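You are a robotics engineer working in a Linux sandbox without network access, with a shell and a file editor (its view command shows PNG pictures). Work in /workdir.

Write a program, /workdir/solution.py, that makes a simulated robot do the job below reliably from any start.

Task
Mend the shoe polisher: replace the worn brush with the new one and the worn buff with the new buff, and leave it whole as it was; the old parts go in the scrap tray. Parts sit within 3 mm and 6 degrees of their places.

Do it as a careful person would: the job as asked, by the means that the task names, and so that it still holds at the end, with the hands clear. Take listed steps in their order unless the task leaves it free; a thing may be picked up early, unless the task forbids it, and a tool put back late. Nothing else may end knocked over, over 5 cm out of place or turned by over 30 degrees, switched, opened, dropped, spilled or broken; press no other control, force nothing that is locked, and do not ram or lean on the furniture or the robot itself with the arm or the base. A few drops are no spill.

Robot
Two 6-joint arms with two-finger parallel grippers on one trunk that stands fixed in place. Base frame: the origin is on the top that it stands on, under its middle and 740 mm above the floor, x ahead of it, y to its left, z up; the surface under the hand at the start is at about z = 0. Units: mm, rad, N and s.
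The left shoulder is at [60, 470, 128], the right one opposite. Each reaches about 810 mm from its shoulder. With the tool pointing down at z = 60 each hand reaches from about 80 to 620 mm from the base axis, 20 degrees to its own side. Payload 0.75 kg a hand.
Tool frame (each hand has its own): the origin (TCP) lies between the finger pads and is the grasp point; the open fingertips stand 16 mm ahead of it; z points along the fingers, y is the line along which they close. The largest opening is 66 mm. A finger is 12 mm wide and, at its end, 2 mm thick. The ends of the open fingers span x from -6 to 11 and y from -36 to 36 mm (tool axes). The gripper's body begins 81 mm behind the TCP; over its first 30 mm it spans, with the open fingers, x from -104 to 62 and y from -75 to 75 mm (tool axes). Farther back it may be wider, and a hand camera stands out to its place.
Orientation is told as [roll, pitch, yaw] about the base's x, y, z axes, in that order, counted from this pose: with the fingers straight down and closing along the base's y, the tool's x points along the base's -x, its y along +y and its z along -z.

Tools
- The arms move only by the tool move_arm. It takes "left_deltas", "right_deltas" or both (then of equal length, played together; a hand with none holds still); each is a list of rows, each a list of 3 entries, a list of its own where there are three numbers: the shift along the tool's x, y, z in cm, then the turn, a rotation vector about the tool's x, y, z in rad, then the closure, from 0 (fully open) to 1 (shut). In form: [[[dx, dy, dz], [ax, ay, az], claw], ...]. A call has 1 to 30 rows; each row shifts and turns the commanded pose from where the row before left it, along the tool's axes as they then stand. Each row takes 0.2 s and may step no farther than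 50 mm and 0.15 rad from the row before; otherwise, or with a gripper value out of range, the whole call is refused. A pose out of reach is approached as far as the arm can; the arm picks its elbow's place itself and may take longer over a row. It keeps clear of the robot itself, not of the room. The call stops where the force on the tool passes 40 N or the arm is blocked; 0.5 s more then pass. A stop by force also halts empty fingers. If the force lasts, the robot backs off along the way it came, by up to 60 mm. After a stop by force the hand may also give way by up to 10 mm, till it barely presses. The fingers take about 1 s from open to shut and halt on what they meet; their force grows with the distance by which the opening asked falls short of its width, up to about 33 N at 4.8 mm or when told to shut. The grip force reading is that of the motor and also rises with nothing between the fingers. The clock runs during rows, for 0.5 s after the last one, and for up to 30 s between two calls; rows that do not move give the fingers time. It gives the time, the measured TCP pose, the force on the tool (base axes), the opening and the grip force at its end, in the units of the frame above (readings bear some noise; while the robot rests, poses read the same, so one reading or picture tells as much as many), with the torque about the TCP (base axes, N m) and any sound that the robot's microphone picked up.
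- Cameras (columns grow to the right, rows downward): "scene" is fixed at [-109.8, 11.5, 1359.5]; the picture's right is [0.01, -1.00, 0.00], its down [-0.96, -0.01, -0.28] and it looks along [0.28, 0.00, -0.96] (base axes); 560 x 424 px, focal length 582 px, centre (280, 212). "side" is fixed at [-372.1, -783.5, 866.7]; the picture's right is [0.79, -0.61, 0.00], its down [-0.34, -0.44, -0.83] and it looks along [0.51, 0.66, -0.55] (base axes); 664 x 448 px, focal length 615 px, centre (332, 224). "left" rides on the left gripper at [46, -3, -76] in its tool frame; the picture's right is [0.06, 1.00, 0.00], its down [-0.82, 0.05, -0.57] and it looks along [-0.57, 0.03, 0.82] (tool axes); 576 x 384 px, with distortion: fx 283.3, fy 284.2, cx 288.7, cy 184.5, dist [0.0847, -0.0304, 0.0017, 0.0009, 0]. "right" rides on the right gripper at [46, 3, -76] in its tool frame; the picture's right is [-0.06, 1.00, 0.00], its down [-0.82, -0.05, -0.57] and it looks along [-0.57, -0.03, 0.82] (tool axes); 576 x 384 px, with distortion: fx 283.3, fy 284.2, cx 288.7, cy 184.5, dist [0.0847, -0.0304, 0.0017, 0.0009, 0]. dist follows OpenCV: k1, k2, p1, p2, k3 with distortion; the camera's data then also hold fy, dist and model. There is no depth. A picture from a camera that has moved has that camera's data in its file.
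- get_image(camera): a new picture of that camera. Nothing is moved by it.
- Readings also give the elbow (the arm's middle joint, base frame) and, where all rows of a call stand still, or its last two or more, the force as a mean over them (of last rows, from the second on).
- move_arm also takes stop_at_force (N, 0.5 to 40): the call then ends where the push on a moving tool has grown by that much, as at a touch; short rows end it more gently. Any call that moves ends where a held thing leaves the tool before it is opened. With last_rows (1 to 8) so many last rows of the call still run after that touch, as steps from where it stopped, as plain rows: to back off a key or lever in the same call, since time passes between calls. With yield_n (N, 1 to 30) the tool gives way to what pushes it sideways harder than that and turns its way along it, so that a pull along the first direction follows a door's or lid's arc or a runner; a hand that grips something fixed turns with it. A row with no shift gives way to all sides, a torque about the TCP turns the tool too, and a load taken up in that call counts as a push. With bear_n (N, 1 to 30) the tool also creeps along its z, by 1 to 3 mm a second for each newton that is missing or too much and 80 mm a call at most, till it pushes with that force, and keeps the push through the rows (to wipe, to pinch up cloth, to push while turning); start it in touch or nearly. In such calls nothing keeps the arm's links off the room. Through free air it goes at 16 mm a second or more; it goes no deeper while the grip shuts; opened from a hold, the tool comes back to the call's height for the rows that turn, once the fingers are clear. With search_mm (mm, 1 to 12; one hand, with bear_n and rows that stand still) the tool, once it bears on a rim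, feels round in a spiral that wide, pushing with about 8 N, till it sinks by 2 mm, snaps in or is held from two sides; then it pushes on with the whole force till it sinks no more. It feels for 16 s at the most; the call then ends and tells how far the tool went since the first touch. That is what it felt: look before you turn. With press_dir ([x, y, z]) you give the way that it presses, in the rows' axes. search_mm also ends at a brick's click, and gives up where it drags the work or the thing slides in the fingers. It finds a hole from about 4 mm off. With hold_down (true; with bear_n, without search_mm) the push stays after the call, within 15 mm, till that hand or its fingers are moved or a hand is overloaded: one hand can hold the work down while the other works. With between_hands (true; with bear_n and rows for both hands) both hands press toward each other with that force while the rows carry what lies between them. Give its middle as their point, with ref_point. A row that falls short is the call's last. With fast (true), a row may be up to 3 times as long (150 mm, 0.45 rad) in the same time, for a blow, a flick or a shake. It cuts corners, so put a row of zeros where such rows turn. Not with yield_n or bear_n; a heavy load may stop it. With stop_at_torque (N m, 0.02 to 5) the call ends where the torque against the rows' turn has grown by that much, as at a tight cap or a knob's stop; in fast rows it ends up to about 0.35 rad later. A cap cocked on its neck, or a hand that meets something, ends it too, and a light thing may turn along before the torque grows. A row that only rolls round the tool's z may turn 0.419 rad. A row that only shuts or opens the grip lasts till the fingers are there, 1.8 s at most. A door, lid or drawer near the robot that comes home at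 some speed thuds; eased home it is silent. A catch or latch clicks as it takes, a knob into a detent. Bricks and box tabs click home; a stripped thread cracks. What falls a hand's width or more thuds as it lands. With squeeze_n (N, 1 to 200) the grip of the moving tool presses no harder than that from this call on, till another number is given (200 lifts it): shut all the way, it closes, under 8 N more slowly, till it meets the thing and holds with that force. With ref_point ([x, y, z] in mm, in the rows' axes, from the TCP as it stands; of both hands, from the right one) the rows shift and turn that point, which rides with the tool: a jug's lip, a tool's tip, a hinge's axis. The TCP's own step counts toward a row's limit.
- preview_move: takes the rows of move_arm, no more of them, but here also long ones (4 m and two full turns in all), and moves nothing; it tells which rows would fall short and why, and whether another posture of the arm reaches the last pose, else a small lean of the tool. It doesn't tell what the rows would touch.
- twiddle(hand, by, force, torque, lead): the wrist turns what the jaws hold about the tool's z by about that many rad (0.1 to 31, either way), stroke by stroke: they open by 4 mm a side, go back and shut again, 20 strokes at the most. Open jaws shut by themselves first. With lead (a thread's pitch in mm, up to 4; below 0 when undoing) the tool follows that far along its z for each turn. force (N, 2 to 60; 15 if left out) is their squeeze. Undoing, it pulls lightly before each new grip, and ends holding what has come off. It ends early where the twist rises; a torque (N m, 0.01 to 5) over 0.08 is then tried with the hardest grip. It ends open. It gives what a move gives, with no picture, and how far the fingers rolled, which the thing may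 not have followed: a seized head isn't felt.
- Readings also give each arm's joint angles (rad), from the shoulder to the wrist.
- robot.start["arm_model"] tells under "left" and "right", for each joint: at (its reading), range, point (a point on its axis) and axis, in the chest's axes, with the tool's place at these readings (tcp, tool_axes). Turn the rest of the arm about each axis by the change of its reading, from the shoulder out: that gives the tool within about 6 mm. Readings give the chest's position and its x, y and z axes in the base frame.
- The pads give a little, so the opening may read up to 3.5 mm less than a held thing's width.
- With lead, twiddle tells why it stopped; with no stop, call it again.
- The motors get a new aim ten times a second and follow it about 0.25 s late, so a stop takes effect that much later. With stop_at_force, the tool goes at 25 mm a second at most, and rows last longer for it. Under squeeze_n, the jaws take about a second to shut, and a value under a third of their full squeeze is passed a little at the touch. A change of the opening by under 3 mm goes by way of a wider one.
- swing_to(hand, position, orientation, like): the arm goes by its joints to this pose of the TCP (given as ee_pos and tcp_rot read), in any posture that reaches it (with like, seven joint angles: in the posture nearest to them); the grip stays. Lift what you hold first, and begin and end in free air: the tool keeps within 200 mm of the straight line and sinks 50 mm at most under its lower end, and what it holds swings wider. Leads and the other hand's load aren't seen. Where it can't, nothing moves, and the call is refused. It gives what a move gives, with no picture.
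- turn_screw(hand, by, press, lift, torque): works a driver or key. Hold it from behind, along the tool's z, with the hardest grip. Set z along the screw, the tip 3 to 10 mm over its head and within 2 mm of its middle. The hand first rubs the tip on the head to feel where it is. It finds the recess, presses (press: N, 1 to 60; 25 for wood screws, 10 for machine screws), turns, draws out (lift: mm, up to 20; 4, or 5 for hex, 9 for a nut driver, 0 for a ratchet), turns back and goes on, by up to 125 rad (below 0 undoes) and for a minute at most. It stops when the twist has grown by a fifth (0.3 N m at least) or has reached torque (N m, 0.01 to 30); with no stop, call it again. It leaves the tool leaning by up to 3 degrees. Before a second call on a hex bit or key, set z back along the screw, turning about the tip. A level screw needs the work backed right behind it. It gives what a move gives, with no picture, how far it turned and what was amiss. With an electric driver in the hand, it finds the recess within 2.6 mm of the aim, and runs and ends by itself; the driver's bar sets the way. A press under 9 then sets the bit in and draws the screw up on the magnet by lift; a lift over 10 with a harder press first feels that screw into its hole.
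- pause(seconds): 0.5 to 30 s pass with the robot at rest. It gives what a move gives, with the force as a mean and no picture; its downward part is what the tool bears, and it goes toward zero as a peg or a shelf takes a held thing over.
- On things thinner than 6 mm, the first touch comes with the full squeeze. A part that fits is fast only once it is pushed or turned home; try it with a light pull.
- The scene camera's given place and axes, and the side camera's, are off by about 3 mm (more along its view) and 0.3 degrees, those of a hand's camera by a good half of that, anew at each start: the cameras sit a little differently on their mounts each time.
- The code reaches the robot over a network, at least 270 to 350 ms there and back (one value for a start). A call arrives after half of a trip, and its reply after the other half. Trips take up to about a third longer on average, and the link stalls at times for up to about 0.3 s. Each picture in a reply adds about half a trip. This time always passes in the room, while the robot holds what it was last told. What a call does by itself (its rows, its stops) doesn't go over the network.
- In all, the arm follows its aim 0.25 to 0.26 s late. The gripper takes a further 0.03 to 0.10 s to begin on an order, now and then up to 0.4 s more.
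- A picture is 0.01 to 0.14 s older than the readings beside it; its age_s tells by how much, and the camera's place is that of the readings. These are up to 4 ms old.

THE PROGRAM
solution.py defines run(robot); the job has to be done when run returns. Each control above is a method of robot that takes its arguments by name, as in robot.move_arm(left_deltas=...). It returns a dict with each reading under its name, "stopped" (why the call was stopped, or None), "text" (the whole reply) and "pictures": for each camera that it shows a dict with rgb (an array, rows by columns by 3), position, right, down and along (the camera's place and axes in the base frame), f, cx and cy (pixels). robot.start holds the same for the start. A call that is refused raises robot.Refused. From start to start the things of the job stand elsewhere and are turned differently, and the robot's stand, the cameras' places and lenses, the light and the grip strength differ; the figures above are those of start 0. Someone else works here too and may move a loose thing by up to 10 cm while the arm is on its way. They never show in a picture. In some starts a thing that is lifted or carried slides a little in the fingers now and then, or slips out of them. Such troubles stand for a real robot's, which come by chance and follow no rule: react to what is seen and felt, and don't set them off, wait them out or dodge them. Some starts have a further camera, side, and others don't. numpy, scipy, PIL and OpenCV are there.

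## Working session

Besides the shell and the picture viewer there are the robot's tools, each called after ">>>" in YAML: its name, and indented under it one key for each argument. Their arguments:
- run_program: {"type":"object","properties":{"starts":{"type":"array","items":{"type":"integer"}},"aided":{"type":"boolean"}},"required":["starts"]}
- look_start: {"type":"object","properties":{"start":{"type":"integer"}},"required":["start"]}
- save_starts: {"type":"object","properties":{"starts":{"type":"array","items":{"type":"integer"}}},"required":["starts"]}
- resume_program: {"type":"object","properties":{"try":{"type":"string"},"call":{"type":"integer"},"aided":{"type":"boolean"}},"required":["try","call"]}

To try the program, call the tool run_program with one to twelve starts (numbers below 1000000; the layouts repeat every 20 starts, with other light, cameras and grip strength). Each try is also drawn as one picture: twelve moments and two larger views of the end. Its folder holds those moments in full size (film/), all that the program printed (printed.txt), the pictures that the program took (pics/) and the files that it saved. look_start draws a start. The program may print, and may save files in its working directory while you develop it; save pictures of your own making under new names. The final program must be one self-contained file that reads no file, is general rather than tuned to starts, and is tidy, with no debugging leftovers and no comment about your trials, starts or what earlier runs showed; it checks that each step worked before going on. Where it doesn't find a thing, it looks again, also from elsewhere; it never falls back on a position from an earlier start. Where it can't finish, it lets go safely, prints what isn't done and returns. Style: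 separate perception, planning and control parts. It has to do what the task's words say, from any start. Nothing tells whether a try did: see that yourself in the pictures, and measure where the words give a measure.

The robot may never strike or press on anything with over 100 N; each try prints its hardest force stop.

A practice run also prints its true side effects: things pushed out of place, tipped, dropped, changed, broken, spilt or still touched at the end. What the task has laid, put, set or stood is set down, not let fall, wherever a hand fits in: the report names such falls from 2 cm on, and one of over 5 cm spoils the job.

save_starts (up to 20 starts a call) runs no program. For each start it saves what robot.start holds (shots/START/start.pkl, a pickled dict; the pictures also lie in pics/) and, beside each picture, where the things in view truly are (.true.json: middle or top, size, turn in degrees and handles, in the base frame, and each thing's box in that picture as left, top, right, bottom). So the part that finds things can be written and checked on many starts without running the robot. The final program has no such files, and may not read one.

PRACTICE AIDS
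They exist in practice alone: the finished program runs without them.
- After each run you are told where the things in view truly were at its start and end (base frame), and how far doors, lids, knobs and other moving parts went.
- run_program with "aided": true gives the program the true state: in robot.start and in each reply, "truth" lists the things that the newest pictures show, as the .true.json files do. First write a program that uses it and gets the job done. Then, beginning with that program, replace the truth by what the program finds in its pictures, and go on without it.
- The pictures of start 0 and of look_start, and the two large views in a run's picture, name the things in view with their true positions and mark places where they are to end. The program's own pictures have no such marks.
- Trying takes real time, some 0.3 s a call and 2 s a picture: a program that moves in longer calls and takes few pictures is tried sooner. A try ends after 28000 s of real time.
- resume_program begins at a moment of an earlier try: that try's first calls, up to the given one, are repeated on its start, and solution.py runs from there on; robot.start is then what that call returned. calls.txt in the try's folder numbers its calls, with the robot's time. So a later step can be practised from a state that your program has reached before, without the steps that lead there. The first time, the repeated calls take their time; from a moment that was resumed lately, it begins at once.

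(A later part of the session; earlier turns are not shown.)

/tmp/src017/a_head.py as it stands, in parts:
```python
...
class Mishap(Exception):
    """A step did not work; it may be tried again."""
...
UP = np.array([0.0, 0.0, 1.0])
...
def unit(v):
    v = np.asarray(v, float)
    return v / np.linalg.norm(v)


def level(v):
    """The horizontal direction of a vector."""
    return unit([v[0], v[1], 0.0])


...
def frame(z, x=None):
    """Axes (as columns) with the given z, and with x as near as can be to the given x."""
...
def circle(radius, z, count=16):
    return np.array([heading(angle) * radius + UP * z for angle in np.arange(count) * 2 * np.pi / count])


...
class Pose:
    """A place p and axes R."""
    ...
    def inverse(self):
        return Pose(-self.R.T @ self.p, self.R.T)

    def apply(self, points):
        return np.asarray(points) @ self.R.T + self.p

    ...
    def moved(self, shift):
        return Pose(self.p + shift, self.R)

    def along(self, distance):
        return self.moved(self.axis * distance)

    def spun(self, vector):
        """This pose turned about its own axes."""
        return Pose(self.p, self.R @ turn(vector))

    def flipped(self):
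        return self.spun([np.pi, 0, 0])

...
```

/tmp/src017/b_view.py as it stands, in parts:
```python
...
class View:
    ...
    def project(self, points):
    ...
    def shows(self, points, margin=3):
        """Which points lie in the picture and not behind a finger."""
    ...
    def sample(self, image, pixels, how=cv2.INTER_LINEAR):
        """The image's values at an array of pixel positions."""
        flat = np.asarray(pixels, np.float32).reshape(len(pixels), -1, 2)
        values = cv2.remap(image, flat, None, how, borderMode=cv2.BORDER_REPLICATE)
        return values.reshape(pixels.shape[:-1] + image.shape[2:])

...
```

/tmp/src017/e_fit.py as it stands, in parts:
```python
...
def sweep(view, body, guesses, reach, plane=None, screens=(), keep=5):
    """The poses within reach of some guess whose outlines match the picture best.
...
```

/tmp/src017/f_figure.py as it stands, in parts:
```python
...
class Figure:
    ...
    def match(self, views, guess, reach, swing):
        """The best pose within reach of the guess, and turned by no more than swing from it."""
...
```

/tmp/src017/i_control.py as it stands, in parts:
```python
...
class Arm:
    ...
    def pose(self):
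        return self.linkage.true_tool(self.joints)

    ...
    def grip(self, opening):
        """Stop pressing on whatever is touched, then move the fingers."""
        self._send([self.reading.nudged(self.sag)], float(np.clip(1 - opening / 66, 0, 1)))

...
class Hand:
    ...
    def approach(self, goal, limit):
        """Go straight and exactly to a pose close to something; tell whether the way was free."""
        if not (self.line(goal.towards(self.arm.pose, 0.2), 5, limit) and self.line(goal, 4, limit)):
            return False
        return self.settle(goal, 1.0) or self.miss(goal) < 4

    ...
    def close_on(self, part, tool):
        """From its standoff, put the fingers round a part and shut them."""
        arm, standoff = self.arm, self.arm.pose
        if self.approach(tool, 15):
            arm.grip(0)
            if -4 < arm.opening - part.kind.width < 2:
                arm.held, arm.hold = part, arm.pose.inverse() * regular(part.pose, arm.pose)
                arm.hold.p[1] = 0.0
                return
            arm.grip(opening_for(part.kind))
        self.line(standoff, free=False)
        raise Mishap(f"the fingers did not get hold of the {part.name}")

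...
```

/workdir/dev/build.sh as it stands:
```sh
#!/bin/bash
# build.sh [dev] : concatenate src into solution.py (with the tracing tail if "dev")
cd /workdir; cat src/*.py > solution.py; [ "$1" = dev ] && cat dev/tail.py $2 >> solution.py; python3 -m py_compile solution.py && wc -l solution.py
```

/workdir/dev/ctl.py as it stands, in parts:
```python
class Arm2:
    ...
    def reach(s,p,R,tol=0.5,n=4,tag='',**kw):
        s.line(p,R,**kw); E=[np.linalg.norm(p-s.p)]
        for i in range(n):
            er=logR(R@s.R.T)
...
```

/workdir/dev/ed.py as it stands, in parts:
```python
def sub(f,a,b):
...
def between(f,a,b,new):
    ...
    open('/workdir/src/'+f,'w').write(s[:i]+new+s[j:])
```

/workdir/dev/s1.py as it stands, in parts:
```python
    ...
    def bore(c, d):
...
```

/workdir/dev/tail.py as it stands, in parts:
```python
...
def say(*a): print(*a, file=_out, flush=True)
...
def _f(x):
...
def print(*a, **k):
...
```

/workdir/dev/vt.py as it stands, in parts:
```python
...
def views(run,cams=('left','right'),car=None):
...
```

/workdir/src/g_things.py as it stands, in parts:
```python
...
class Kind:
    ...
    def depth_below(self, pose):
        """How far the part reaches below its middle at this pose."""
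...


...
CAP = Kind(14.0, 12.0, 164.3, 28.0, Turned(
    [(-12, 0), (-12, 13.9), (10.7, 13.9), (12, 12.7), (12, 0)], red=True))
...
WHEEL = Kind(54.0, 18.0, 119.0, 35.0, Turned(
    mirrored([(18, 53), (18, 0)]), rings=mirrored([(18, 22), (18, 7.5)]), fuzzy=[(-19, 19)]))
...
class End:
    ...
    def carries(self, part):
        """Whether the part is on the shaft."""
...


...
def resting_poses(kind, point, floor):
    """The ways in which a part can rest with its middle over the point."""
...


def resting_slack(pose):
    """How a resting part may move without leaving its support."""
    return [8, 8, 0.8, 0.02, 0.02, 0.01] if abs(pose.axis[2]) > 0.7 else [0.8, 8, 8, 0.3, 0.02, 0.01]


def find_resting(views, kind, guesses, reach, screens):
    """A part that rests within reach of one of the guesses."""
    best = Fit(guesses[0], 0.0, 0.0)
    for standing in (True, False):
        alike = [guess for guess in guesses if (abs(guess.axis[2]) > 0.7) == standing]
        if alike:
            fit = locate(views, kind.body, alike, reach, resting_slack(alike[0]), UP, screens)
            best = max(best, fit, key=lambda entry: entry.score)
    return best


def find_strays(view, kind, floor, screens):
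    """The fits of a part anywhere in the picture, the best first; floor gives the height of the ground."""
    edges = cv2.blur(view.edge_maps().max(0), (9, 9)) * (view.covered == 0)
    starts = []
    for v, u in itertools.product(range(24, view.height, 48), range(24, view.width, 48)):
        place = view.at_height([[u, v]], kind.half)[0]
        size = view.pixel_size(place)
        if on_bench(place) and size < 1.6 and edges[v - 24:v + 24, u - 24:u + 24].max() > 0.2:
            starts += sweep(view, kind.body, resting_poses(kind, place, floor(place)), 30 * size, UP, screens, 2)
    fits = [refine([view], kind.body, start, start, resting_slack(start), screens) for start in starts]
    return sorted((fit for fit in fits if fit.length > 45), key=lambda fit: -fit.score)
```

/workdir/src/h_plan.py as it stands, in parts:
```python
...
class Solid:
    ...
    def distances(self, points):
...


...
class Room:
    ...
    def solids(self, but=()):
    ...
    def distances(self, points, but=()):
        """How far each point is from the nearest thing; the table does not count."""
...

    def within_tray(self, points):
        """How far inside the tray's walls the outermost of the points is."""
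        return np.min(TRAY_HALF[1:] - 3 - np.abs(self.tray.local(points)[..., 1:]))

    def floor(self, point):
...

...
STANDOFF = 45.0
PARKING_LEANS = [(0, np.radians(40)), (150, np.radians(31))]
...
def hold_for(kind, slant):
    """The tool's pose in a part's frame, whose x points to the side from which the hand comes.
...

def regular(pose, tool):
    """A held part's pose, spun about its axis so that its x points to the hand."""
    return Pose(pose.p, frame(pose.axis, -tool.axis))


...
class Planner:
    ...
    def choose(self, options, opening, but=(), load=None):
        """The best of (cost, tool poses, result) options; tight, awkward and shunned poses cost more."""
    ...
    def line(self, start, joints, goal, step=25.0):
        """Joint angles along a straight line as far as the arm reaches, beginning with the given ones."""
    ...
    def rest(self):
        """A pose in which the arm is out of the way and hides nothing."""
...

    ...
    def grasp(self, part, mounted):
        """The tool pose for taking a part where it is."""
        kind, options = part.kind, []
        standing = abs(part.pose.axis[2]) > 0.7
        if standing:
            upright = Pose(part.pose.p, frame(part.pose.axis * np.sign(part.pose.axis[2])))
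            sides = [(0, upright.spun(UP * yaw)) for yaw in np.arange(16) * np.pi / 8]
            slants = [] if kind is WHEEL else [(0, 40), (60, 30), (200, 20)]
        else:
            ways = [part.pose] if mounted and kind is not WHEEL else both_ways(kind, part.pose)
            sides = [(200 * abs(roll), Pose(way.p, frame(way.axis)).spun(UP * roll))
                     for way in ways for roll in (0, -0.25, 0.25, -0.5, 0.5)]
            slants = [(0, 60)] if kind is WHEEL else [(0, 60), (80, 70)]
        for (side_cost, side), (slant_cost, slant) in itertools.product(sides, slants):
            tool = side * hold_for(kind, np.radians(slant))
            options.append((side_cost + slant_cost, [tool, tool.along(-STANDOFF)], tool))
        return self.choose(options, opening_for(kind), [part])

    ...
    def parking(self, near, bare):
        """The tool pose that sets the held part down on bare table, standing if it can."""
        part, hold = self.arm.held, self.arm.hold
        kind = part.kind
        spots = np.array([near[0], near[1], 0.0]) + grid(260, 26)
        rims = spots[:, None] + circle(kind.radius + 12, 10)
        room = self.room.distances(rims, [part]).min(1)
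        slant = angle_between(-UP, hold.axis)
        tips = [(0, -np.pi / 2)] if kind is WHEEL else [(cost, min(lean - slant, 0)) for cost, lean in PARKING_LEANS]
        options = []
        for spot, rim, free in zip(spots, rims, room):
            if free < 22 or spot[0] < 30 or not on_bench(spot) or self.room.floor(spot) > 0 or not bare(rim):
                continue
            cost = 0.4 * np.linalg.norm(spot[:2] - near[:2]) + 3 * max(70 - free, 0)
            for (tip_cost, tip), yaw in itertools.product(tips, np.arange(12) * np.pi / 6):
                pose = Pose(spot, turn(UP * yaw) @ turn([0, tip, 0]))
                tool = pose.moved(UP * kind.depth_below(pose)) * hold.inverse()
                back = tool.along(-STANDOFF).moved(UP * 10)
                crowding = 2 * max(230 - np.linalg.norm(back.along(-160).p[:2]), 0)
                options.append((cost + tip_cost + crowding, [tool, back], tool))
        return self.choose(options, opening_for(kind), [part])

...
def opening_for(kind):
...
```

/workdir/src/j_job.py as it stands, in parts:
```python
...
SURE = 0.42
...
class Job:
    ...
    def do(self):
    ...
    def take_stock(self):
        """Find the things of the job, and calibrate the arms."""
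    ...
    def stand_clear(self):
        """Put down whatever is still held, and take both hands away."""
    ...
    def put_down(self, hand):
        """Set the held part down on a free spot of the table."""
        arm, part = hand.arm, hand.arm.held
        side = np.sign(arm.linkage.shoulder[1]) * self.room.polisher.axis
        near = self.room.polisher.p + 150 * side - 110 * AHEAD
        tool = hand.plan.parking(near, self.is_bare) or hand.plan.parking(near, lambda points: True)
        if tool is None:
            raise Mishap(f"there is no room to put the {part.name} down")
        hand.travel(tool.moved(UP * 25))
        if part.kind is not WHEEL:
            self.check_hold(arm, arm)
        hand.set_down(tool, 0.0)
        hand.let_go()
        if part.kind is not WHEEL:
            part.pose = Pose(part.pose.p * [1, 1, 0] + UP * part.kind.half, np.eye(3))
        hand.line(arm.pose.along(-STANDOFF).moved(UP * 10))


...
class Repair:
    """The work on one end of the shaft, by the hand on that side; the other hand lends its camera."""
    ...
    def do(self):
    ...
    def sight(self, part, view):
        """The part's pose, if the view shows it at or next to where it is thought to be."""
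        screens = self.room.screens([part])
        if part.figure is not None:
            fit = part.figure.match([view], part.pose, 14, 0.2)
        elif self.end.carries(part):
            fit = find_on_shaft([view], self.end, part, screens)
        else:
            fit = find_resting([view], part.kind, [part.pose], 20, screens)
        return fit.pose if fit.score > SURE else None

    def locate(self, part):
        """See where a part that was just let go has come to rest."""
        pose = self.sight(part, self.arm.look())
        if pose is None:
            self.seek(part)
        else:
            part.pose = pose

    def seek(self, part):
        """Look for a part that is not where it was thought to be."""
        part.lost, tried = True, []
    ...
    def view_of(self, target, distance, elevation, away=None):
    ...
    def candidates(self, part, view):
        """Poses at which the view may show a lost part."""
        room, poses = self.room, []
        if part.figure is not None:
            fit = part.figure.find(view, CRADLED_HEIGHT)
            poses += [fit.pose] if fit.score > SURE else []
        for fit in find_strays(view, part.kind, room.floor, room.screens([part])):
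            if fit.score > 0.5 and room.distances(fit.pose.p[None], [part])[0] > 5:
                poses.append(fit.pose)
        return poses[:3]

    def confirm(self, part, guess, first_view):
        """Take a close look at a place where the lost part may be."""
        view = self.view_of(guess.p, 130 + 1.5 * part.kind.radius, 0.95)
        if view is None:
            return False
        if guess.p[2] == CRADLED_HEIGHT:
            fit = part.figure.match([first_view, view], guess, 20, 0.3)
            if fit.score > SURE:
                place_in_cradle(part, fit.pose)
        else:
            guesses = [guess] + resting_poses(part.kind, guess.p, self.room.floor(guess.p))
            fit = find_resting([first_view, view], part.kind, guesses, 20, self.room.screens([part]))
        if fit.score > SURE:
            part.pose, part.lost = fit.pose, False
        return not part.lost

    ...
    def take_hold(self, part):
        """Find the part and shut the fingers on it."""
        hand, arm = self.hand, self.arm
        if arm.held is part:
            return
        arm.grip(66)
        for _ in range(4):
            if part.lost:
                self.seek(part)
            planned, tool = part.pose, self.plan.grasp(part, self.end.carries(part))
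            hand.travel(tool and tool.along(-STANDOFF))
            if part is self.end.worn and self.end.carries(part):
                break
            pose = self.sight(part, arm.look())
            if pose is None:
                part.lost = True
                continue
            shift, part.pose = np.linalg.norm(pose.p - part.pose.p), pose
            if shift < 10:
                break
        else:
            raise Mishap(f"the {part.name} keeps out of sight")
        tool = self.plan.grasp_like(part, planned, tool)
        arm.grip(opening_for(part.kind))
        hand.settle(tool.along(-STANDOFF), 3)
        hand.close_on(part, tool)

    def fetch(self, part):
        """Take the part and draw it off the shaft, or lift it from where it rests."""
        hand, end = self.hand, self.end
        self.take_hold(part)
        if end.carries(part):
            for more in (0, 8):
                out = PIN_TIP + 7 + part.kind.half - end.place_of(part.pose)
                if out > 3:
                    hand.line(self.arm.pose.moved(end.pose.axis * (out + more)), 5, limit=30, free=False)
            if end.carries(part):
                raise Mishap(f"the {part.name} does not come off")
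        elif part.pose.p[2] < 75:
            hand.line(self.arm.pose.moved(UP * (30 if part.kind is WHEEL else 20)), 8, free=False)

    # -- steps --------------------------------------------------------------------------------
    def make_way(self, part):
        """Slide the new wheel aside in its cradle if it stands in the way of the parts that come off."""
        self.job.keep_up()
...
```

View /workdir/v/a.png

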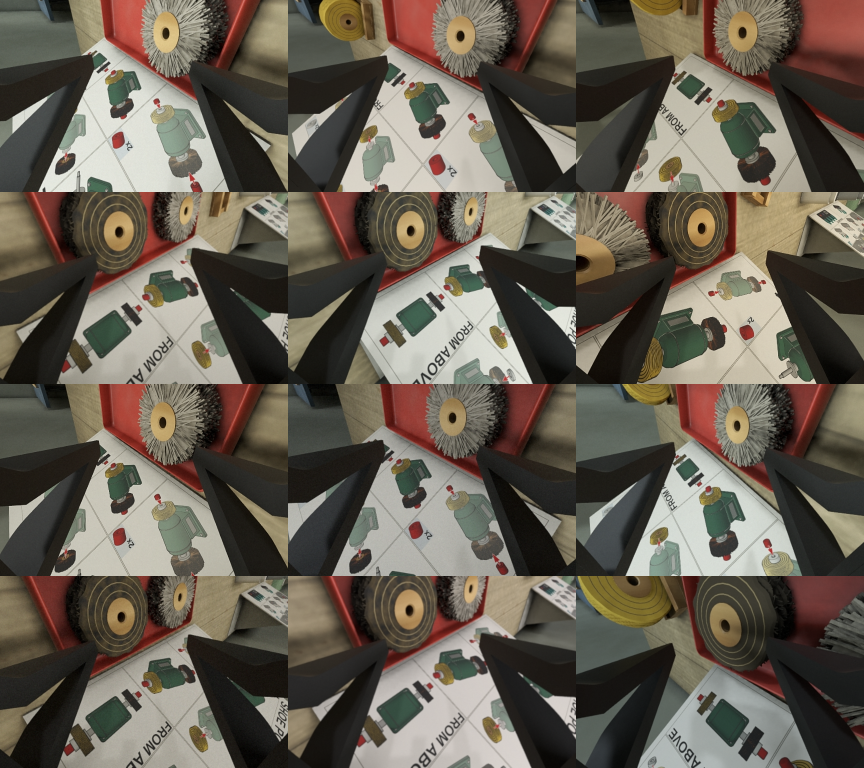

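```bash
cd /workdir && cp -r src /tmp/src020 && cat > /tmp/e.py <<'EOF'
exec(open('/workdir/dev/ed.py').read())
# ---- perception
sub('g_things.py', '''def resting_slack(pose):
    """How a resting part may move without leaving its support."""
    return [8, 8, 0.8, 0.02, 0.02, 0.01] if abs(pose.axis[2]) > 0.7 else [0.8, 8, 8, 0.3, 0.02, 0.01]
''', '''def on_face(pose):
    """Whether a part at this pose rests on a face, and not on its rim."""
    return abs(pose.axis[2]) > 0.7


def settled(kind, pose):
    """The pose in which a part that was let go on the table comes to rest."""
    axis = UP * np.sign(pose.axis[2]) if on_face(pose) else level(pose.axis)
    ground = Pose(pose.p * [1, 1, 0], frame(axis))
    return ground.moved(UP * kind.depth_below(ground))


def resting_slack(pose):
    """How a resting part may move without leaving its support."""
    return [8, 8, 0.8, 0.02, 0.02, 0.01] if on_face(pose) else [0.8, 8, 8, 0.3, 0.02, 0.01]


def facing(view, pose):
    """The cosine between a part's axis and the direction from it to the camera."""
    return float(unit(view.pose.p - pose.p) @ pose.axis)


def closed_end_out(view, cap):
    """A cap's pose with its axis pointing to the closed end; the open end shows a dark bore."""
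    near = cap if facing(view, cap) > 0 else cap.flipped()
    circles = near.apply([circle(1.5, CAP.half), circle(9, CAP.half)])
    if facing(view, near) < 0.25 or not view.shows(circles[0]).all():
        return cap
    middle, ring = np.median(view.sample(view.tones, view.project(circles))[..., 0], axis=1)
    return near.flipped() if middle < 0.65 * ring else near
''')
sub('g_things.py', '''    for standing in (True, False):
        alike = [guess for guess in guesses if (abs(guess.axis[2]) > 0.7) == standing]
        if alike:
            fit = locate(views, kind.body, alike, reach, resting_slack(alike[0]), UP, screens)
            best = max(best, fit, key=lambda entry: entry.score)
    return best
''', '''    for standing in (True, False):
        alike = [guess for guess in guesses if on_face(guess) == standing and shows_enough(views[-1], kind, guess)]
        if alike:
            fit = locate(views, kind.body, alike, reach, resting_slack(alike[0]), UP, screens)
            best = max(best, fit, key=lambda entry: entry.score)
    if kind is CAP:
        best.pose = closed_end_out(views[-1], best.pose)
    return best
''')
sub('g_things.py', '''def find_resting(views''', '''def shows_enough(view, kind, pose):
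    """Whether a part at this pose can be told in the view; a wheel is told by its hub alone."""
    return kind is not WHEEL or abs(facing(view, pose)) > 0.35


def find_resting(views''')
sub('g_things.py', '''            starts += sweep(view, kind.body, resting_poses(kind, place, floor(place)), 30 * size, UP, screens, 2)
''', '''            guesses = [pose for pose in resting_poses(kind, place, floor(place)) if shows_enough(view, kind, pose)]
            starts += sweep(view, kind.body, guesses, 30 * size, UP, screens, 2)
''')
# ---- planning
sub('h_plan.py', '''    def within_tray(self, points):''', '''    def has_place_for(self, part, pose):
        """Whether the part could be at this pose without sticking in a known thing."""
        points = pose.apply(np.vstack([part.kind.skin, np.zeros(3)]))
        return min(solid.distances(points).min() for solid in self.solids([part])) > -6

    def within_tray(self, points):''')
sub('h_plan.py', '''def regular(pose, tool):
    """A held part's pose, spun about its axis so that its x points to the hand."""
    return Pose(pose.p, frame(pose.axis, -tool.axis))
''', '''def holds_by_bore():
    """The tool's poses in the frame of a wheel that lies flat: one fingertip in its bore, one at its rim."""
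    axes = [frame(-UP, [0, side, 0]) for side in (-1, 1)]
    return [Pose(np.array([30, 0, WHEEL.half + 13]) - 2.5 * R[:, 0], R) for R in axes]


def regular(pose, tool):
    """A held part's pose, spun about its axis so that its x points to the hand."""
    return Pose(pose.p, frame(pose.axis, tool.along(-200).p - pose.p))
''')
between('h_plan.py', '''        kind, options = part.kind, []
        standing =''', '''        return self.choose(options, opening_for(kind), [part])''', '''        kind, pose, options = part.kind, part.pose, []
        if on_face(pose):
            upright = Pose(pose.p, frame(pose.axis * np.sign(pose.axis[2])))
            sides = [(0, upright.spun(UP * yaw)) for yaw in np.arange(16) * np.pi / 8]
            slants = [(0, 40), (60, 30), (200, 20)]
        else:
            ways = [(0, pose)] if mounted and kind is not WHEEL else [(0, pose), (1000 * (kind is CAP), pose.flipped())]
            sides = [(cost + 200 * abs(roll), Pose(way.p, frame(way.axis)).spun(UP * roll))
                     for cost, way in ways for roll in (0, -0.25, 0.25, -0.5, 0.5)]
            slants = [(0, 60), (80, 70)]
        holds = [(cost, hold_for(kind, np.radians(slant))) for cost, slant in slants]
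        if kind is WHEEL:
            holds = [(0, hold) for hold in holds_by_bore()] if on_face(pose) else holds[:1]
        for (side_cost, side), (hold_cost, hold) in itertools.product(sides, holds):
            tool = side * hold
            options.append((side_cost + hold_cost, [tool, tool.along(-STANDOFF)], tool))
''')
sub('h_plan.py', '''        """The tool pose that sets the held part down on bare table, standing if it can."""''',
 '''        """The tool pose that sets the held part down on bare table, so that it can be taken again.

        A wheel, and a cap that is held by its open end, are set on their rims with both ends in reach.
        """''')
sub('h_plan.py', '''        tips = [(0, -np.pi / 2)] if kind is WHEEL else [(cost, min(lean - slant, 0)) for cost, lean in PARKING_LEANS]
''', '''        tips = [(cost, min(lean - slant, 0)) for cost, lean in PARKING_LEANS]
        if kind is WHEEL or slant > np.pi / 2:
            tips = [(0, -np.pi / 2), (100, 0.12 - np.pi / 2)]
''')
sub('h_plan.py', '''                options.append((cost + tip_cost + crowding, [tool, back], tool))
''', '''                end_on = 0 if on_face(pose) else 300 * abs(pose.axis @ level(spot - self.linkage.shoulder))
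                options.append((cost + tip_cost + crowding + end_on, [tool, back], tool))
''')
# ---- control
sub('i_control.py', '''        if self.approach(tool, 15):
            arm.grip(0)
            if -4 < arm.opening - part.kind.width < 2:
                arm.held, arm.hold = part, arm.pose.inverse() * regular(part.pose, arm.pose)
                arm.hold.p[1] = 0.0
                return
''', '''        by_bore = part.kind is WHEEL and on_face(part.pose)
        if self.approach(tool, 6 if by_bore else 15):
            arm.grip(0)
            if -4 < arm.opening - (WHEEL.radius - 3 if by_bore else part.kind.width) < 2:
                arm.held, arm.hold = part, arm.pose.inverse() * regular(part.pose, arm.pose)
                arm.hold.p[1] *= by_bore
                return
''')
# ---- job
sub('j_job.py', '''        if part.kind is not WHEEL:
            part.pose = Pose(part.pose.p * [1, 1, 0] + UP * part.kind.half, np.eye(3))
''', '''        part.pose = settled(part.kind, part.pose)
''')
sub('j_job.py', '''        if part.figure is not None:
            fit = part.figure.match([view], part.pose, 14, 0.2)''', '''        if part.figure is not None and not on_face(part.pose):
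            fit = part.figure.match([view], part.pose, 14, 0.2)''')
sub('j_job.py', '''            poses += [fit.pose] if fit.score > SURE else []
''', '''            poses += [fit.pose] if fit.score > 0.65 else []
''')
sub('j_job.py', '''            if fit.score > 0.5 and room.distances(fit.pose.p[None], [part])[0] > 5:
''', '''            if fit.score > 0.5 and room.has_place_for(part, fit.pose):
''')
sub('j_job.py', '''        view = self.view_of(guess.p, 130 + 1.5 * part.kind.radius, 0.95)
''', '''        away = None if on_face(guess) else guess.axis * np.sign(facing(first_view, guess))
        view = self.view_of(guess.p, 130 + 1.5 * part.kind.radius, 0.95 if away is None else 0.75, away)
''')
sub('j_job.py', '''            if part is self.end.worn and self.end.carries(part):
                break
''', '''            if part is self.end.worn and not on_face(part.pose):
                break
''')
sub('j_job.py', '''            shift, part.pose = np.linalg.norm(pose.p - part.pose.p), pose
            if shift < 10:
                break
''', '''            part.pose = pose
            if np.linalg.norm(pose.p - planned.p) < 10 and (pose.axis @ planned.axis > 0.9 or on_face(pose)):
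                break
''')
sub('j_job.py', '''        elif part.pose.p[2] < 75:
            hand.line(self.arm.pose.moved(UP * (30 if part.kind is WHEEL else 20)), 8, free=False)
''', '''        elif part.pose.p[2] < 75:
            hand.line(self.arm.pose.moved(UP * (30 if part.kind is WHEEL else 20)), 8, free=False)
        if part.kind is WHEEL and on_face(self.arm.hold):
            self.job.put_down(hand)
            raise Mishap(f"the {part.name} lay flat and had to be stood up")
''')
EOF
python3 /tmp/e.py && cat > dev/s3.py <<'EOF'


import os
FAULTS = eval(open('/workdir/dev/faults.txt').read()) if False else FAULT_LIST
class Faulty:
    """Opens the fingers once while the chosen part is carried."""
    def __init__(s, robot): s.robot = robot; s.start = robot.start; s.Refused = robot.Refused; s.arm = None; s.gone = 0.0; s.step = ''
    def __getattr__(s, n): return getattr(s.robot, n)
    def move_arm(s, **kw):
        arm = s.arm; key = arm and arm.side + '_deltas'
        if arm and s.fault and key in kw and arm.held is not None and arm.held is s.part and s.step == s.fault[2] and 'stop_at_force' not in kw:
            rows = kw[key]
            for k, row in enumerate(rows):
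                s.gone += np.linalg.norm(row[0]) * 10
                if s.gone > s.fault[3]:
                    s.fault = None; w = 1 - min(arm.held.kind.width + 14, 66) / 66
                    s.robot.move_arm(**{key: rows[:k] + [[r[0], r[1], w] for r in rows[k:k + 2]]})
                    s.robot.pause(seconds=1.0)
                    r = dict(s.robot.move_arm(**{key: [[[0, 0, 0], [0, 0, 0], 1.0]]})); r['stopped'] = "injected, row's line"
                    say('INJECTED', _f(arm.held.pose), 'w', r[arm.side + '_grip_width']); s.robot.pause(seconds=2.0)
                    for t in s.robot.get_image(camera='scene').get('truth') or []:
                        if 'centre' in t and s.word in t['name']: say('   truth', t['name'], t['centre'], 'yaw', t['yaw'], 'tilt', t.get('tilt'))
                    return r
        return s.robot.move_arm(**kw)
def scenario(robot):
    f = Faulty(robot); job = Job(f); job.take_stock()
    n = int(round(abs(sum(robot.start['left_ee_pos']) + sum(robot.start['right_ee_pos'])) * 10))
    f.fault = FAULTS[n % len(FAULTS)]; say('FAULT', f.fault)
    end = job.ends[f.fault[0]]; rep = Repair(job, end); f.arm = rep.arm; f.part = getattr(end, f.fault[1])
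    f.word = {'cap': 'cap', 'spacer': 'spacer'}.get(f.fault[1], f.part.name)
    old = rep.persist
    def persist(step, part): f.step = step.__name__; return old(step, part)
    rep.persist = persist
    try: rep.do(); print('DONE')
    except (Failure, Mishap) as e: print('FAILED', e)
    job.stand_clear()
_run = scenario
EOF
sed -i 's/^FAULTS = .*/FAULTS = FAULT_LIST/; /^import os/d' dev/s3.py
cat > dev/fault.sh <<'EOF'
#!/bin/bash
# fault.sh "[(end, part, step, mm), ...]" : dev build that drops a part once
cd /workdir; (echo; echo "FAULT_LIST = $1"; cat dev/s3.py) > /tmp/scen.py; bash dev/build.sh dev /tmp/scen.py
EOF
bash dev/mockall.sh 2>&1 | tail -22
```

```text
1 layout 9 [ 285. -125.] [([384., 216.]), ([ 480., -425.])] survey [6, 9]
1    177 calls 1316 rows 26s cap@154,80 a[-6 -3] q[0.8 1.1 1.1] | spa@101,183 a[-6 -3] q[0.9 1.  0.9] | bru@454,-32 a[ 0 -8] q[1.  0.8 0.2] | cap@169,-297 a[ 6 -3] q[-0.6  1.2 -0.6] | spa@65,-248 a[6 0] q[-0.7  1.2 -0.7] | buf@455,-206 a[0 7] q[ 0.9  1.1 -0.1]
1 layout 10 [ 285. -125.] [([324., 235.]), ([ 351., -415.])] survey [6, 9]
1    182 calls 1462 rows 33s cap@64,158 a[ 6 -3] q[-1.   0.9 -1. ] | spa@143,259 a[6 0] q[-0.8  1.  -0.8] | SLANT bru@243,70 a[ 6 -6] q[-1.7  0.7  0.6] | cap@116,-249 a[6 0] q[-0.8  1.1 -0.8] | spa@40,-173 a[6 3] q[-0.9  1.  -0.9] | buf@415,-16 a[-4  8] q[1.1 1.3 2.9]
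1 layout 11 [185.  25.] [([191., 312.]), ([ 215., -196.])] survey [9, 9]
1    186 calls 1407 rows 19s cap@68,226 a[6 0] q[-0.7  1.2 -0.7] | spa@44,151 a[ 6 -3] q[-0.9  0.9 -1. ] | bru@341,164 a[-1 -8] q[ 1.2  1.  -0.4] | cap@42,-154 a[6 3] q[-0.9  0.9 -1. ] | spa@69,-255 a[6 0] q[-0.7  1.2 -0.7] | buf@316,-18 a[1 8] q[ 1.3  0.4 -0.1]
1 layout 12 [ 285. -125.] [([468., 196.]), ([ 332., -442.])] survey [6, 9]
1    177 calls 1310 rows 25s cap@155,80 a[-6 -3] q[0.8 1.1 1.1] | spa@255,133 a[-3 -6] q[0.9 0.9 1.1] | bru@455,-43 a[ 0 -7] q[0.7 0.9 0.5] | cap@169,-297 a[ 6 -3] q[-0.6  1.2 -0.6] | spa@65,-249 a[6 0] q[-0.7  1.2 -0.7] | buf@448,-216 a[3 7] q[ 1.3  0.7 -0.3]
1 layout 13 [235. -75.] [([262., 226.]), ([ 322., -363.])] survey [8, 9]
1    178 calls 1378 rows 22s cap@40,156 a[ 6 -3] q[-0.9  0.9 -1. ] | spa@93,257 a[6 0] q[-0.7  1.1 -0.7] | bru@405,6 a[ 0 -7] q[0.8 0.8 0.3] | cap@118,-250 a[6 0] q[-0.8  1.1 -0.8] | spa@42,-149 a[6 3] q[-0.9  0.9 -1. ] | buf@404,-156 a[0 7] q[ 0.9  0.9 -0.1]
1 layout 14 [285.  25.] [([398., 375.]), ([ 323., -285.])] survey [9, 9]
1    177 calls 1320 rows 22s cap@155,230 a[-6 -3] q[0.7 1.1 0.8] | spa@40,177 a[ 6 -3] q[-0.9  1.  -0.9] | bru@416,143 a[ 1 -7] q[1.  0.8 0. ] | cap@168,-154 a[6 3] q[-1.1  0.7 -1.2] | spa@65,-229 a[6 0] q[-0.7  1.2 -0.7] | buf@435,-11 a[-1  7] q[0.8 1.  0.2]
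1 layout 15 [285. -25.] [([363., 271.]), ([ 279., -252.])] survey [9, 9]
1    185 calls 1385 rows 28s cap@169,154 a[ 6 -3] q[-1.1  0.7 -1.2] | spa@65,229 a[6 0] q[-0.7  1.2 -0.7] | bru@438,12 a[ 1 -8] q[1.1 0.7 0.1] | cap@142,-178 a[6 3] q[-1.1  0.7 -1.1] | spa@39,-226 a[6 0] q[-0.6  1.2 -0.7] | buf@427,95 a[-1  8] q[0.9 0.9 0.3]
1 layout 16 [285.  25.] [([398., 387.]), ([ 311., -206.])] survey [9, 9]
1    186 calls 1376 rows 26s cap@154,230 a[-6 -3] q[0.7 1.1 0.8] | spa@40,177 a[ 6 -3] q[-0.9  1.  -0.9] | bru@454,106 a[ 0 -7] q[0.9 1.  0.1] | cap@168,-154 a[6 3] q[-1.1  0.7 -1.2] | spa@65,-229 a[6 0] q[-0.7  1.2 -0.7] | buf@455,-56 a[0 7] q[0.8 0.9 0.2]
1 layout 17 [285. -25.] [([501., 280.]), ([ 304., -309.])] survey [9, 9]
1    174 calls 1262 rows 25s cap@155,180 a[-6 -3] q[0.8 1.1 0.9] | spa@255,233 a[-3 -6] q[0.9 1.  0.9] | bru@455,56 a[ 0 -7] q[0.8 0.9 0.2] | cap@142,-178 a[6 3] q[-1.1  0.7 -1.1] | spa@39,-227 a[6 0] q[-0.6  1.2 -0.7] | buf@455,-106 a[0 7] q[0.9 1.  0.1]
1 layout 18 [235. -75.] [([258., 146.]), ([ 295., -421.])] survey [8, 9]
1    187 calls 1425 rows 22s cap@40,156 a[ 6 -3] q[-0.9  0.9 -1. ] | spa@93,257 a[6 0] q[-0.7  1.1 -0.7] | bru@405,6 a[ 0 -7] q[0.8 0.8 0.3] | cap@118,-250 a[6 0] q[-0.8  1.1 -0.8] | spa@42,-149 a[6 3] q[-0.9  0.9 -1. ] | buf@405,-156 a[0 7] q[ 0.9  0.9 -0.1]
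1 layout 19 [285. -75.] [([346., 264.]), ([ 307., -325.])] survey [8, 9]
1    188 calls 1396 rows 27s cap@129,130 a[-6 -3] q[0.8 1.  1. ] | spa@169,230 a[6 0] q[-0.9  1.  -0.9] | bru@438,-30 a[ 2 -8] q[1.  0.6 0.3] | cap@168,-250 a[6 0] q[-0.9  1.  -0.9] | spa@66,-201 a[6 3] q[-0.9  0.9 -0.9] | buf@421,50 a[-2  8] q[1.  1.  0.1]
```

```bash
cd /workdir && sed -i 's/f.fault = FAULTS\[n % len(FAULTS)\]/f.fault = FAULTS[n]/' dev/s3.py && cat > dev/fault.py <<'EOF'
# fault.py "{start: (end, part, step, mm)}" : dev build that drops a part once
import sys,pickle,os
D={}
for k,v in eval(sys.argv[1]).items():
    s=pickle.load(open(f'/workdir/shots/{k}/start.pkl','rb')); D[int(round(abs(sum(s['left_ee_pos'])+sum(s['right_ee_pos']))*10))]=v
assert len(D)==len(eval(sys.argv[1]))
open('/tmp/scen.py','w').write('\nFAULT_LIST = %r\n'%D+open('/workdir/dev/s3.py').read()); os.system('bash /workdir/dev/build.sh dev /tmp/scen.py')
EOF
rm dev/fault.sh
python3 dev/fault.py "{0:(0,'cap','park',120), 2:(1,'cap','mount',90), 3:(0,'worn','scrap',40), 4:(1,'worn','scrap',170), 5:(0,'new','mount',110), 6:(1,'new','mount',220), 7:(0,'cap','mount',200), 8:(0,'worn','scrap',110)}"
```

```text
2099 solution.py
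```

>>> run_program:
  starts: [0,2,3,4,5,6,7,8]
  aided: true

```text
start 0: the program ran to its end; ended at 404 s after 181 calls; force stops 0; side effects: none; picture: runs/021_start0/film.png
truly, at the start (base frame, mm): new brush middle [403.0, 326.0, 63.0], turned 5.0 degrees; shaft spacer middle [235.0, 170.0, 95.0], turned 90.0 degrees; new buff middle [274.0, -289.0, 63.0], turned 31.0 degrees; shaft spacer middle [235.0, -120.0, 95.0], turned -90.0 degrees; end cap middle [235.0, 190.0, 95.0], turned 90.0 degrees; end cap middle [235.0, -140.0, 95.0], turned 90.0 degrees; worn brush middle [235.0, 144.0, 95.0], turned 90.0 degrees; worn buff middle [235.0, -94.0, 95.0], turned -90.0 degrees; scrap tray top [405.0, 25.0, 4.0], turned -90.0 degrees; scrap tray middle [405.0, 25.0, 15.0], turned -90.0 degrees; wheel cradle middle [403.0, 326.0, 13.0], turned -85.0 degrees; wheel cradle middle [274.0, -289.0, 13.0], turned -59.0 degrees; leaflet middle [584.0, 25.0, 133.0], turned -90.0 degrees; shoe nozzle middle [301.0, 535.0, 43.0], turned -90.0 degrees; short air tube middle [410.0, 535.0, 45.0], turned -90.0 degrees
truly, at the end (base frame, mm): new brush middle [235.0, 144.0, 95.0], turned -180.0 degrees; shaft spacer middle [235.0, 169.0, 95.0], turned 0.0 degrees; new buff middle [274.0, -289.0, 63.0], turned 31.0 degrees; shaft spacer middle [235.0, -120.0, 95.0], turned -90.0 degrees; end cap middle [235.0, 190.0, 95.0], turned 180.0 degrees; end cap middle [235.0, -140.0, 95.0], turned 90.0 degrees; worn brush middle [405.0, 101.0, 22.0], turned 90.0 degrees; worn buff middle [235.0, -94.0, 95.0], turned -90.0 degrees; scrap tray top [405.0, 25.0, 4.0], turned -90.0 degrees; shoe nozzle middle [301.0, 535.0, 43.0], turned -90.0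 degrees; short air tube middle [410.0, 535.0, 45.0], turned -90.0 degrees; shoe nozzle middle [301.0, 615.0, 43.0], turned -90.0 degrees; long air tube middle [410.0, 615.0, 70.0], turned -90.0 degrees; timer knob middle [195.0, 535.0, 9.0], turned -90.0 degrees; wheel cradle middle [403.0, 325.0, 13.0], turned -85.0 degrees; wheel cradle middle [274.0, -289.0, 13.0], turned -59.0 degrees
Trying again: the new brush slipped out of the fingers.
DONE

start 2: the program ran to its end; ended at 402 s after 182 calls; force stops 0; side effects: none; picture: runs/021_start2/film.png
truly, at the start (base frame, mm): new brush middle [349.0, 215.0, 63.0], turned -23.0 degrees; shaft spacer middle [235.0, 120.0, 95.0], turned 90.0 degrees; new buff middle [355.0, -244.0, 63.0], turned -13.0 degrees; shaft spacer middle [235.0, -170.0, 95.0], turned -90.0 degrees; end cap middle [235.0, 140.0, 95.0], turned 90.0 degrees; end cap middle [235.0, -190.0, 95.0], turned 90.0 degrees; worn brush middle [235.0, 94.0, 95.0], turned 90.0 degrees; worn buff middle [235.0, -144.0, 95.0], turned -90.0 degrees; scrap tray top [405.0, -25.0, 4.0], turned -90.0 degrees; wheel cradle middle [349.0, 215.0, 13.0], turned -113.0 degrees; scrap tray middle [405.0, -25.0, 15.0], turned -90.0 degrees; wheel cradle middle [355.0, -244.0, 13.0], turned -103.0 degrees; leaflet middle [586.0, -39.0, 133.0], turned -90.0 degrees; shoe nozzle middle [301.0, 485.0, 43.0], turned -90.0 degrees
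truly, at the end (base frame, mm): new brush middle [349.0, 215.0, 63.0], turned -23.0 degrees; shaft spacer middle [235.0, 120.0, 95.0], turned 90.0 degrees; new buff middle [235.0, -144.0, 95.0], turned -180.0 degrees; shaft spacer middle [235.0, -170.0, 95.0], turned -180.0 degrees; end cap middle [235.0, 140.0, 95.0], turned 90.0 degrees; end cap middle [235.0, -190.0, 95.0], turned 0.0 degrees; worn brush middle [235.0, 94.0, 95.0], turned 90.0 degrees; worn buff middle [406.0, 39.0, 22.0], turned 88.0 degrees; scrap tray top [405.0, -25.0, 4.0], turned -90.0 degrees; shoe nozzle middle [301.0, 485.0, 43.0], turned -90.0 degrees; shoe nozzle middle [301.0, 565.0, 43.0], turned -90.0 degrees; short air tube middle [410.0, 485.0, 45.0], turned -90.0 degrees; long air tube middle [410.0, 565.0, 70.0], turned -90.0 degrees; timer knob middle [195.0, 485.0, 9.0], turned -90.0 degrees; scent cartridge middle [195.0, 565.0, 20.0], turned -90.0 degrees; wheel cradle middle [355.0, -243.0, 13.0], turned -104.0 degrees
Trying again: the new buff slipped out of the fingers.
DONE

start 3: the program ran to its end; ended at 361 s after 171 calls; force stops 0; side effects: none; picture: runs/021_start3/film.png
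truly, at the start (base frame, mm): new brush middle [225.0, 252.0, 63.0], turned 40.0 degrees; shaft spacer middle [235.0, 70.0, 95.0], turned 90.0 degrees; new buff middle [315.0, -390.0, 63.0], turned 37.0 degrees; shaft spacer middle [235.0, -220.0, 95.0], turned -90.0 degrees; end cap middle [235.0, 90.0, 95.0], turned 90.0 degrees; end cap middle [235.0, -240.0, 95.0], turned 90.0 degrees; worn brush middle [235.0, 44.0, 95.0], turned 90.0 degrees; worn buff middle [235.0, -194.0, 95.0], turned -90.0 degrees; scrap tray top [405.0, -75.0, 4.0], turned -90.0 degrees; scrap tray middle [405.0, -75.0, 15.0], turned -90.0 degrees; wheel cradle middle [225.0, 252.0, 13.0], turned -50.0 degrees; wheel cradle middle [315.0, -390.0, 13.0], turned -53.0 degrees; leaflet middle [592.0, -72.0, 133.0], turned -91.0 degrees
truly, at the end (base frame, mm): new brush middle [235.0, 44.0, 95.0], turned 0.0 degrees; shaft spacer middle [235.0, 69.0, 95.0], turned 0.0 degrees; new buff middle [315.0, -390.0, 63.0], turned 37.0 degrees; shaft spacer middle [235.0, -220.0, 95.0], turned -90.0 degrees; end cap middle [235.0, 90.0, 95.0], turned 180.0 degrees; end cap middle [235.0, -240.0, 95.0], turned 90.0 degrees; worn brush middle [407.0, 1.0, 22.0], turned 91.0 degrees; worn buff middle [235.0, -194.0, 95.0], turned -90.0 degrees; scrap tray top [405.0, -75.0, 4.0], turned -90.0 degrees; shoe nozzle middle [301.0, 435.0, 43.0], turned -90.0 degrees; shoe nozzle middle [301.0, 515.0, 43.0], turned -90.0 degrees; short air tube middle [410.0, 435.0, 45.0], turned -90.0 degrees; wheel cradle middle [315.0, -390.0, 13.0], turned -53.0 degrees; scent cartridge middle [195.0, 515.0, 20.0], turned -90.0 degrees; timer knob middle [195.0, 435.0, 9.0], turned -90.0 degrees; wheel cradle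 middle [225.0, 252.0, 13.0], turned -50.0 degrees
DONE

start 4: the program ran to its end; ended at 390 s after 180 calls; force stops 0; side effects: none; picture: runs/021_start4/film.png
truly, at the start (base frame, mm): new brush middle [397.0, 231.0, 63.0], turned 32.0 degrees; shaft spacer middle [235.0, 170.0, 95.0], turned 90.0 degrees; new buff middle [287.0, -319.0, 63.0], turned 7.0 degrees; shaft spacer middle [235.0, -120.0, 95.0], turned -90.0 degrees; end cap middle [235.0, 190.0, 95.0], turned 90.0 degrees; end cap middle [235.0, -140.0, 95.0], turned 90.0 degrees; worn brush middle [235.0, 144.0, 95.0], turned 90.0 degrees; worn buff middle [235.0, -94.0, 95.0], turned -90.0 degrees; scrap tray top [378.0, -55.0, 4.0], turned -99.0 degrees; scrap tray middle [378.0, -55.0, 15.0], turned -99.0 degrees; wheel cradle middle [397.0, 231.0, 13.0], turned -58.0 degrees; wheel cradle middle [287.0, -319.0, 13.0], turned -83.0 degrees; leaflet middle [586.0, 27.0, 133.0], turned -90.0 degrees
truly, at the end (base frame, mm): new brush middle [397.0, 231.0, 63.0], turned 32.0 degrees; shaft spacer middle [235.0, 170.0, 95.0], turned 90.0 degrees; new buff middle [235.0, -94.0, 95.0], turned 0.0 degrees; shaft spacer middle [235.0, -119.0, 95.0], turned 0.0 degrees; end cap middle [235.0, 190.0, 95.0], turned 90.0 degrees; end cap middle [235.0, -140.0, 95.0], turned 0.0 degrees; worn brush middle [235.0, 144.0, 95.0], turned 90.0 degrees; worn buff middle [371.0, -94.0, 22.0], turned 80.0 degrees; scrap tray top [378.0, -55.0, 4.0], turned -99.0 degrees; shoe nozzle middle [301.0, 535.0, 43.0], turned -90.0 degrees; short air tube middle [410.0, 535.0, 45.0], turned -90.0 degrees; shoe nozzle middle [301.0, 615.0, 43.0], turned -90.0 degrees; wheel cradle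 middle [287.0, -319.0, 13.0], turned -83.0 degrees; long air tube middle [410.0, 615.0, 70.0], turned -90.0 degrees; timer knob middle [195.0, 535.0, 9.0], turned -90.0 degrees; scent cartridge middle [195.0, 615.0, 20.0], turned -90.0 degrees
DONE

start 5: the program ran to its end; ended at 382 s after 167 calls; force stops 0; side effects: none; picture: runs/021_start5/film.png
truly, at the start (base frame, mm): new brush middle [279.0, 282.0, 63.0], turned -38.0 degrees; shaft spacer middle [235.0, 170.0, 95.0], turned 90.0 degrees; new buff middle [286.0, -353.0, 63.0], turned -20.0 degrees; shaft spacer middle [235.0, -120.0, 95.0], turned -90.0 degrees; end cap middle [235.0, 190.0, 95.0], turned 90.0 degrees; end cap middle [235.0, -140.0, 95.0], turned 90.0 degrees; worn brush middle [235.0, 144.0, 95.0], turned 90.0 degrees; worn buff middle [235.0, -94.0, 95.0], turned -90.0 degrees; scrap tray top [405.0, 25.0, 4.0], turned -90.0 degrees; wheel cradle middle [279.0, 282.0, 13.0], turned -128.0 degrees; scrap tray middle [405.0, 25.0, 15.0], turned -90.0 degrees; leaflet middle [584.0, 25.0, 133.0], turned -90.0 degrees; wheel cradle middle [286.0, -353.0, 13.0], turned -110.0 degrees; shoe nozzle middle [301.0, 535.0, 43.0], turned -90.0 degrees; short air tube middle [410.0, 535.0, 45.0], turned -90.0 degrees
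truly, at the end (base frame, mm): new brush middle [235.0, 144.0, 95.0], turned 0.0 degrees; shaft spacer middle [235.0, 169.0, 95.0], turned 180.0 degrees; new buff middle [286.0, -353.0, 63.0], turned -20.0 degrees; shaft spacer middle [235.0, -120.0, 95.0], turned -90.0 degrees; end cap middle [235.0, 190.0, 95.0], turned 180.0 degrees; end cap middle [235.0, -140.0, 95.0], turned 90.0 degrees; worn brush middle [406.0, 98.0, 22.0], turned 91.0 degrees; worn buff middle [235.0, -94.0, 95.0], turned -90.0 degrees; scrap tray top [405.0, 25.0, 4.0], turned -90.0 degrees; shoe nozzle middle [301.0, 535.0, 43.0], turned -90.0 degrees; short air tube middle [410.0, 535.0, 45.0], turned -90.0 degrees; wheel cradle middle [286.0, -353.0, 13.0], turned -110.0 degrees; shoe nozzle middle [301.0, 615.0, 43.0], turned -90.0 degrees; long air tube middle [410.0, 615.0, 70.0], turned -90.0 degrees; timer knob middle [195.0, 535.0, 9.0], turned -90.0 degrees; wheel cradle middle [279.0, 282.0, 13.0], turned -128.0 degrees
DONE

start 6: the program ran to its end; ended at 387 s after 171 calls; force stops 0; side effects: none; picture: runs/021_start6/film.png
truly, at the start (base frame, mm): new brush middle [360.0, 342.0, 63.0], turned 1.0 degrees; shaft spacer middle [285.0, 120.0, 95.0], turned 90.0 degrees; new buff middle [425.0, -354.0, 63.0], turned 29.0 degrees; shaft spacer middle [285.0, -170.0, 95.0], turned -90.0 degrees; end cap middle [285.0, 140.0, 95.0], turned 90.0 degrees; end cap middle [285.0, -190.0, 95.0], turned 90.0 degrees; worn brush middle [285.0, 94.0, 95.0], turned 90.0 degrees; worn buff middle [285.0, -144.0, 95.0], turned -90.0 degrees; scrap tray top [439.0, -125.0, 4.0], turned -86.0 degrees; scrap tray middle [439.0, -125.0, 15.0], turned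 -86.0 degrees; wheel cradle middle [360.0, 342.0, 13.0], turned -89.0 degrees; wheel cradle middle [425.0, -354.0, 13.0], turned -61.0 degrees; leaflet middle [637.0, -37.0, 133.0], turned -91.0 degrees
truly, at the end (base frame, mm): new brush middle [360.0, 342.0, 63.0], turned 1.0 degrees; shaft spacer middle [285.0, 120.0, 95.0], turned 90.0 degrees; new buff middle [285.0, -144.0, 95.0], turned -180.0 degrees; shaft spacer middle [285.0, -169.0, 95.0], turned 0.0 degrees; end cap middle [285.0, 140.0, 95.0], turned 90.0 degrees; end cap middle [285.0, -190.0, 95.0], turned -179.0 degrees; worn brush middle [285.0, 94.0, 95.0], turned 90.0 degrees; worn buff middle [434.0, -60.0, 22.0], turned 93.0 degrees; scrap tray top [439.0, -125.0, 4.0], turned -86.0 degrees; shoe nozzle middle [351.0, 485.0, 43.0], turned -90.0 degrees; shoe nozzle middle [351.0, 565.0, 43.0], turned -90.0 degrees; timer knob middle [245.0, 485.0, 9.0], turned -90.0 degrees; short air tube middle [460.0, 485.0, 45.0], turned -90.0 degrees; long air tube middle [460.0, 565.0, 70.0], turned -90.0 degrees; scent cartridge middle [245.0, 565.0, 20.0], turned -90.0 degrees; wheel cradle middle [360.0, 342.0, 13.0], turned -89.0 degrees
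DONE

start 7: the program ran to its end; ended at 514 s after 258 calls; force stops 0; side effects: none; picture: runs/021_start7/film.png
truly, at the start (base frame, mm): new brush middle [316.0, 270.0, 63.0], turned -30.0 degrees; shaft spacer middle [285.0, 170.0, 95.0], turned 90.0 degrees; new buff middle [338.0, -319.0, 63.0], turned 21.0 degrees; shaft spacer middle [285.0, -120.0, 95.0], turned -90.0 degrees; end cap middle [285.0, 190.0, 95.0], turned 90.0 degrees; end cap middle [285.0, -140.0, 95.0], turned 90.0 degrees; worn brush middle [285.0, 144.0, 95.0], turned 90.0 degrees; worn buff middle [285.0, -94.0, 95.0], turned -90.0 degrees; scrap tray top [428.0, -59.0, 4.0], turned 83.0 degrees; scrap tray middle [428.0, -59.0, 15.0], turned 83.0 degrees; wheel cradle middle [316.0, 270.0, 13.0], turned -120.0 degrees; wheel cradle middle [338.0, -319.0, 13.0], turned -69.0 degrees; leaflet middle [634.0, 25.0, 133.0], turned -90.0 degrees
truly, at the end (base frame, mm): new brush middle [285.0, 144.0, 95.0], turned 0.0 degrees; shaft spacer middle [285.0, 170.0, 95.0], turned -179.0 degrees; new buff middle [338.0, -319.0, 63.0], turned 21.0 degrees; shaft spacer middle [285.0, -120.0, 95.0], turned -90.0 degrees; end cap middle [285.0, 190.0, 95.0], turned 0.0 degrees; end cap middle [285.0, -140.0, 95.0], turned 90.0 degrees; worn brush middle [436.0, -6.0, 22.0], turned 84.0 degrees; worn buff middle [285.0, -94.0, 95.0], turned -90.0 degrees; scrap tray top [428.0, -59.0, 4.0], turned 83.0 degrees; shoe nozzle middle [351.0, 535.0, 43.0], turned -90.0 degrees; timer knob middle [245.0, 535.0, 9.0], turned -90.0 degrees; shoe nozzle middle [351.0, 615.0, 43.0], turned -90.0 degrees; wheel cradle middle [338.0, -319.0, 13.0], turned -69.0 degrees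; short air tube middle [460.0, 535.0, 45.0], turned -90.0 degrees; wheel cradle middle [316.0, 288.0, 13.0], turned -120.0 degrees; long air tube middle [460.0, 615.0, 70.0], turned -90.0 degrees
Trying again: the fingers did not get hold of the brush cap.
DONE

start 8: the program ran to its end; ended at 373 s after 168 calls; force stops 0; side effects: none; picture: runs/021_start8/film.png
truly, at the start (base frame, mm): new brush middle [280.0, 312.0, 63.0], turned 39.0 degrees; shaft spacer middle [235.0, 170.0, 95.0], turned 90.0 degrees; new buff middle [401.0, -284.0, 63.0], turned -27.0 degrees; shaft spacer middle [235.0, -120.0, 95.0], turned -90.0 degrees; end cap middle [235.0, 190.0, 95.0], turned 90.0 degrees; end cap middle [235.0, -140.0, 95.0], turned 90.0 degrees; worn brush middle [235.0, 144.0, 95.0], turned 90.0 degrees; worn buff middle [235.0, -94.0, 95.0], turned -90.0 degrees; scrap tray top [405.0, 25.0, 4.0], turned -90.0 degrees; wheel cradle middle [280.0, 312.0, 13.0], turned -51.0 degrees; scrap tray middle [405.0, 25.0, 15.0], turned -90.0 degrees; leaflet middle [588.0, 30.0, 133.0], turned -91.0 degrees; wheel cradle middle [401.0, -284.0, 13.0], turned -117.0 degrees; shoe nozzle middle [301.0, 535.0, 43.0], turned -90.0 degrees
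truly, at the end (base frame, mm): new brush middle [235.0, 144.0, 95.0], turned 0.0 degrees; shaft spacer middle [235.0, 169.0, 95.0], turned 0.0 degrees; new buff middle [401.0, -284.0, 63.0], turned -27.0 degrees; shaft spacer middle [235.0, -120.0, 95.0], turned -90.0 degrees; end cap middle [235.0, 190.0, 95.0], turned 180.0 degrees; end cap middle [235.0, -140.0, 95.0], turned 90.0 degrees; worn brush middle [405.0, 101.0, 22.0], turned 90.0 degrees; worn buff middle [235.0, -94.0, 95.0], turned -90.0 degrees; scrap tray top [405.0, 25.0, 4.0], turned -90.0 degrees; shoe nozzle middle [301.0, 535.0, 43.0], turned -90.0 degrees; short air tube middle [410.0, 535.0, 45.0], turned -90.0 degrees; shoe nozzle middle [301.0, 615.0, 43.0], turned -90.0 degrees; long air tube middle [410.0, 615.0, 70.0], turned -90.0 degrees; wheel cradle middle [280.0, 312.0, 13.0], turned -51.0 degrees; timer knob middle [195.0, 535.0, 9.0], turned -90.0 degrees; scent cartridge middle [195.0, 615.0, 20.0], turned -90.0 degrees
DONE
```

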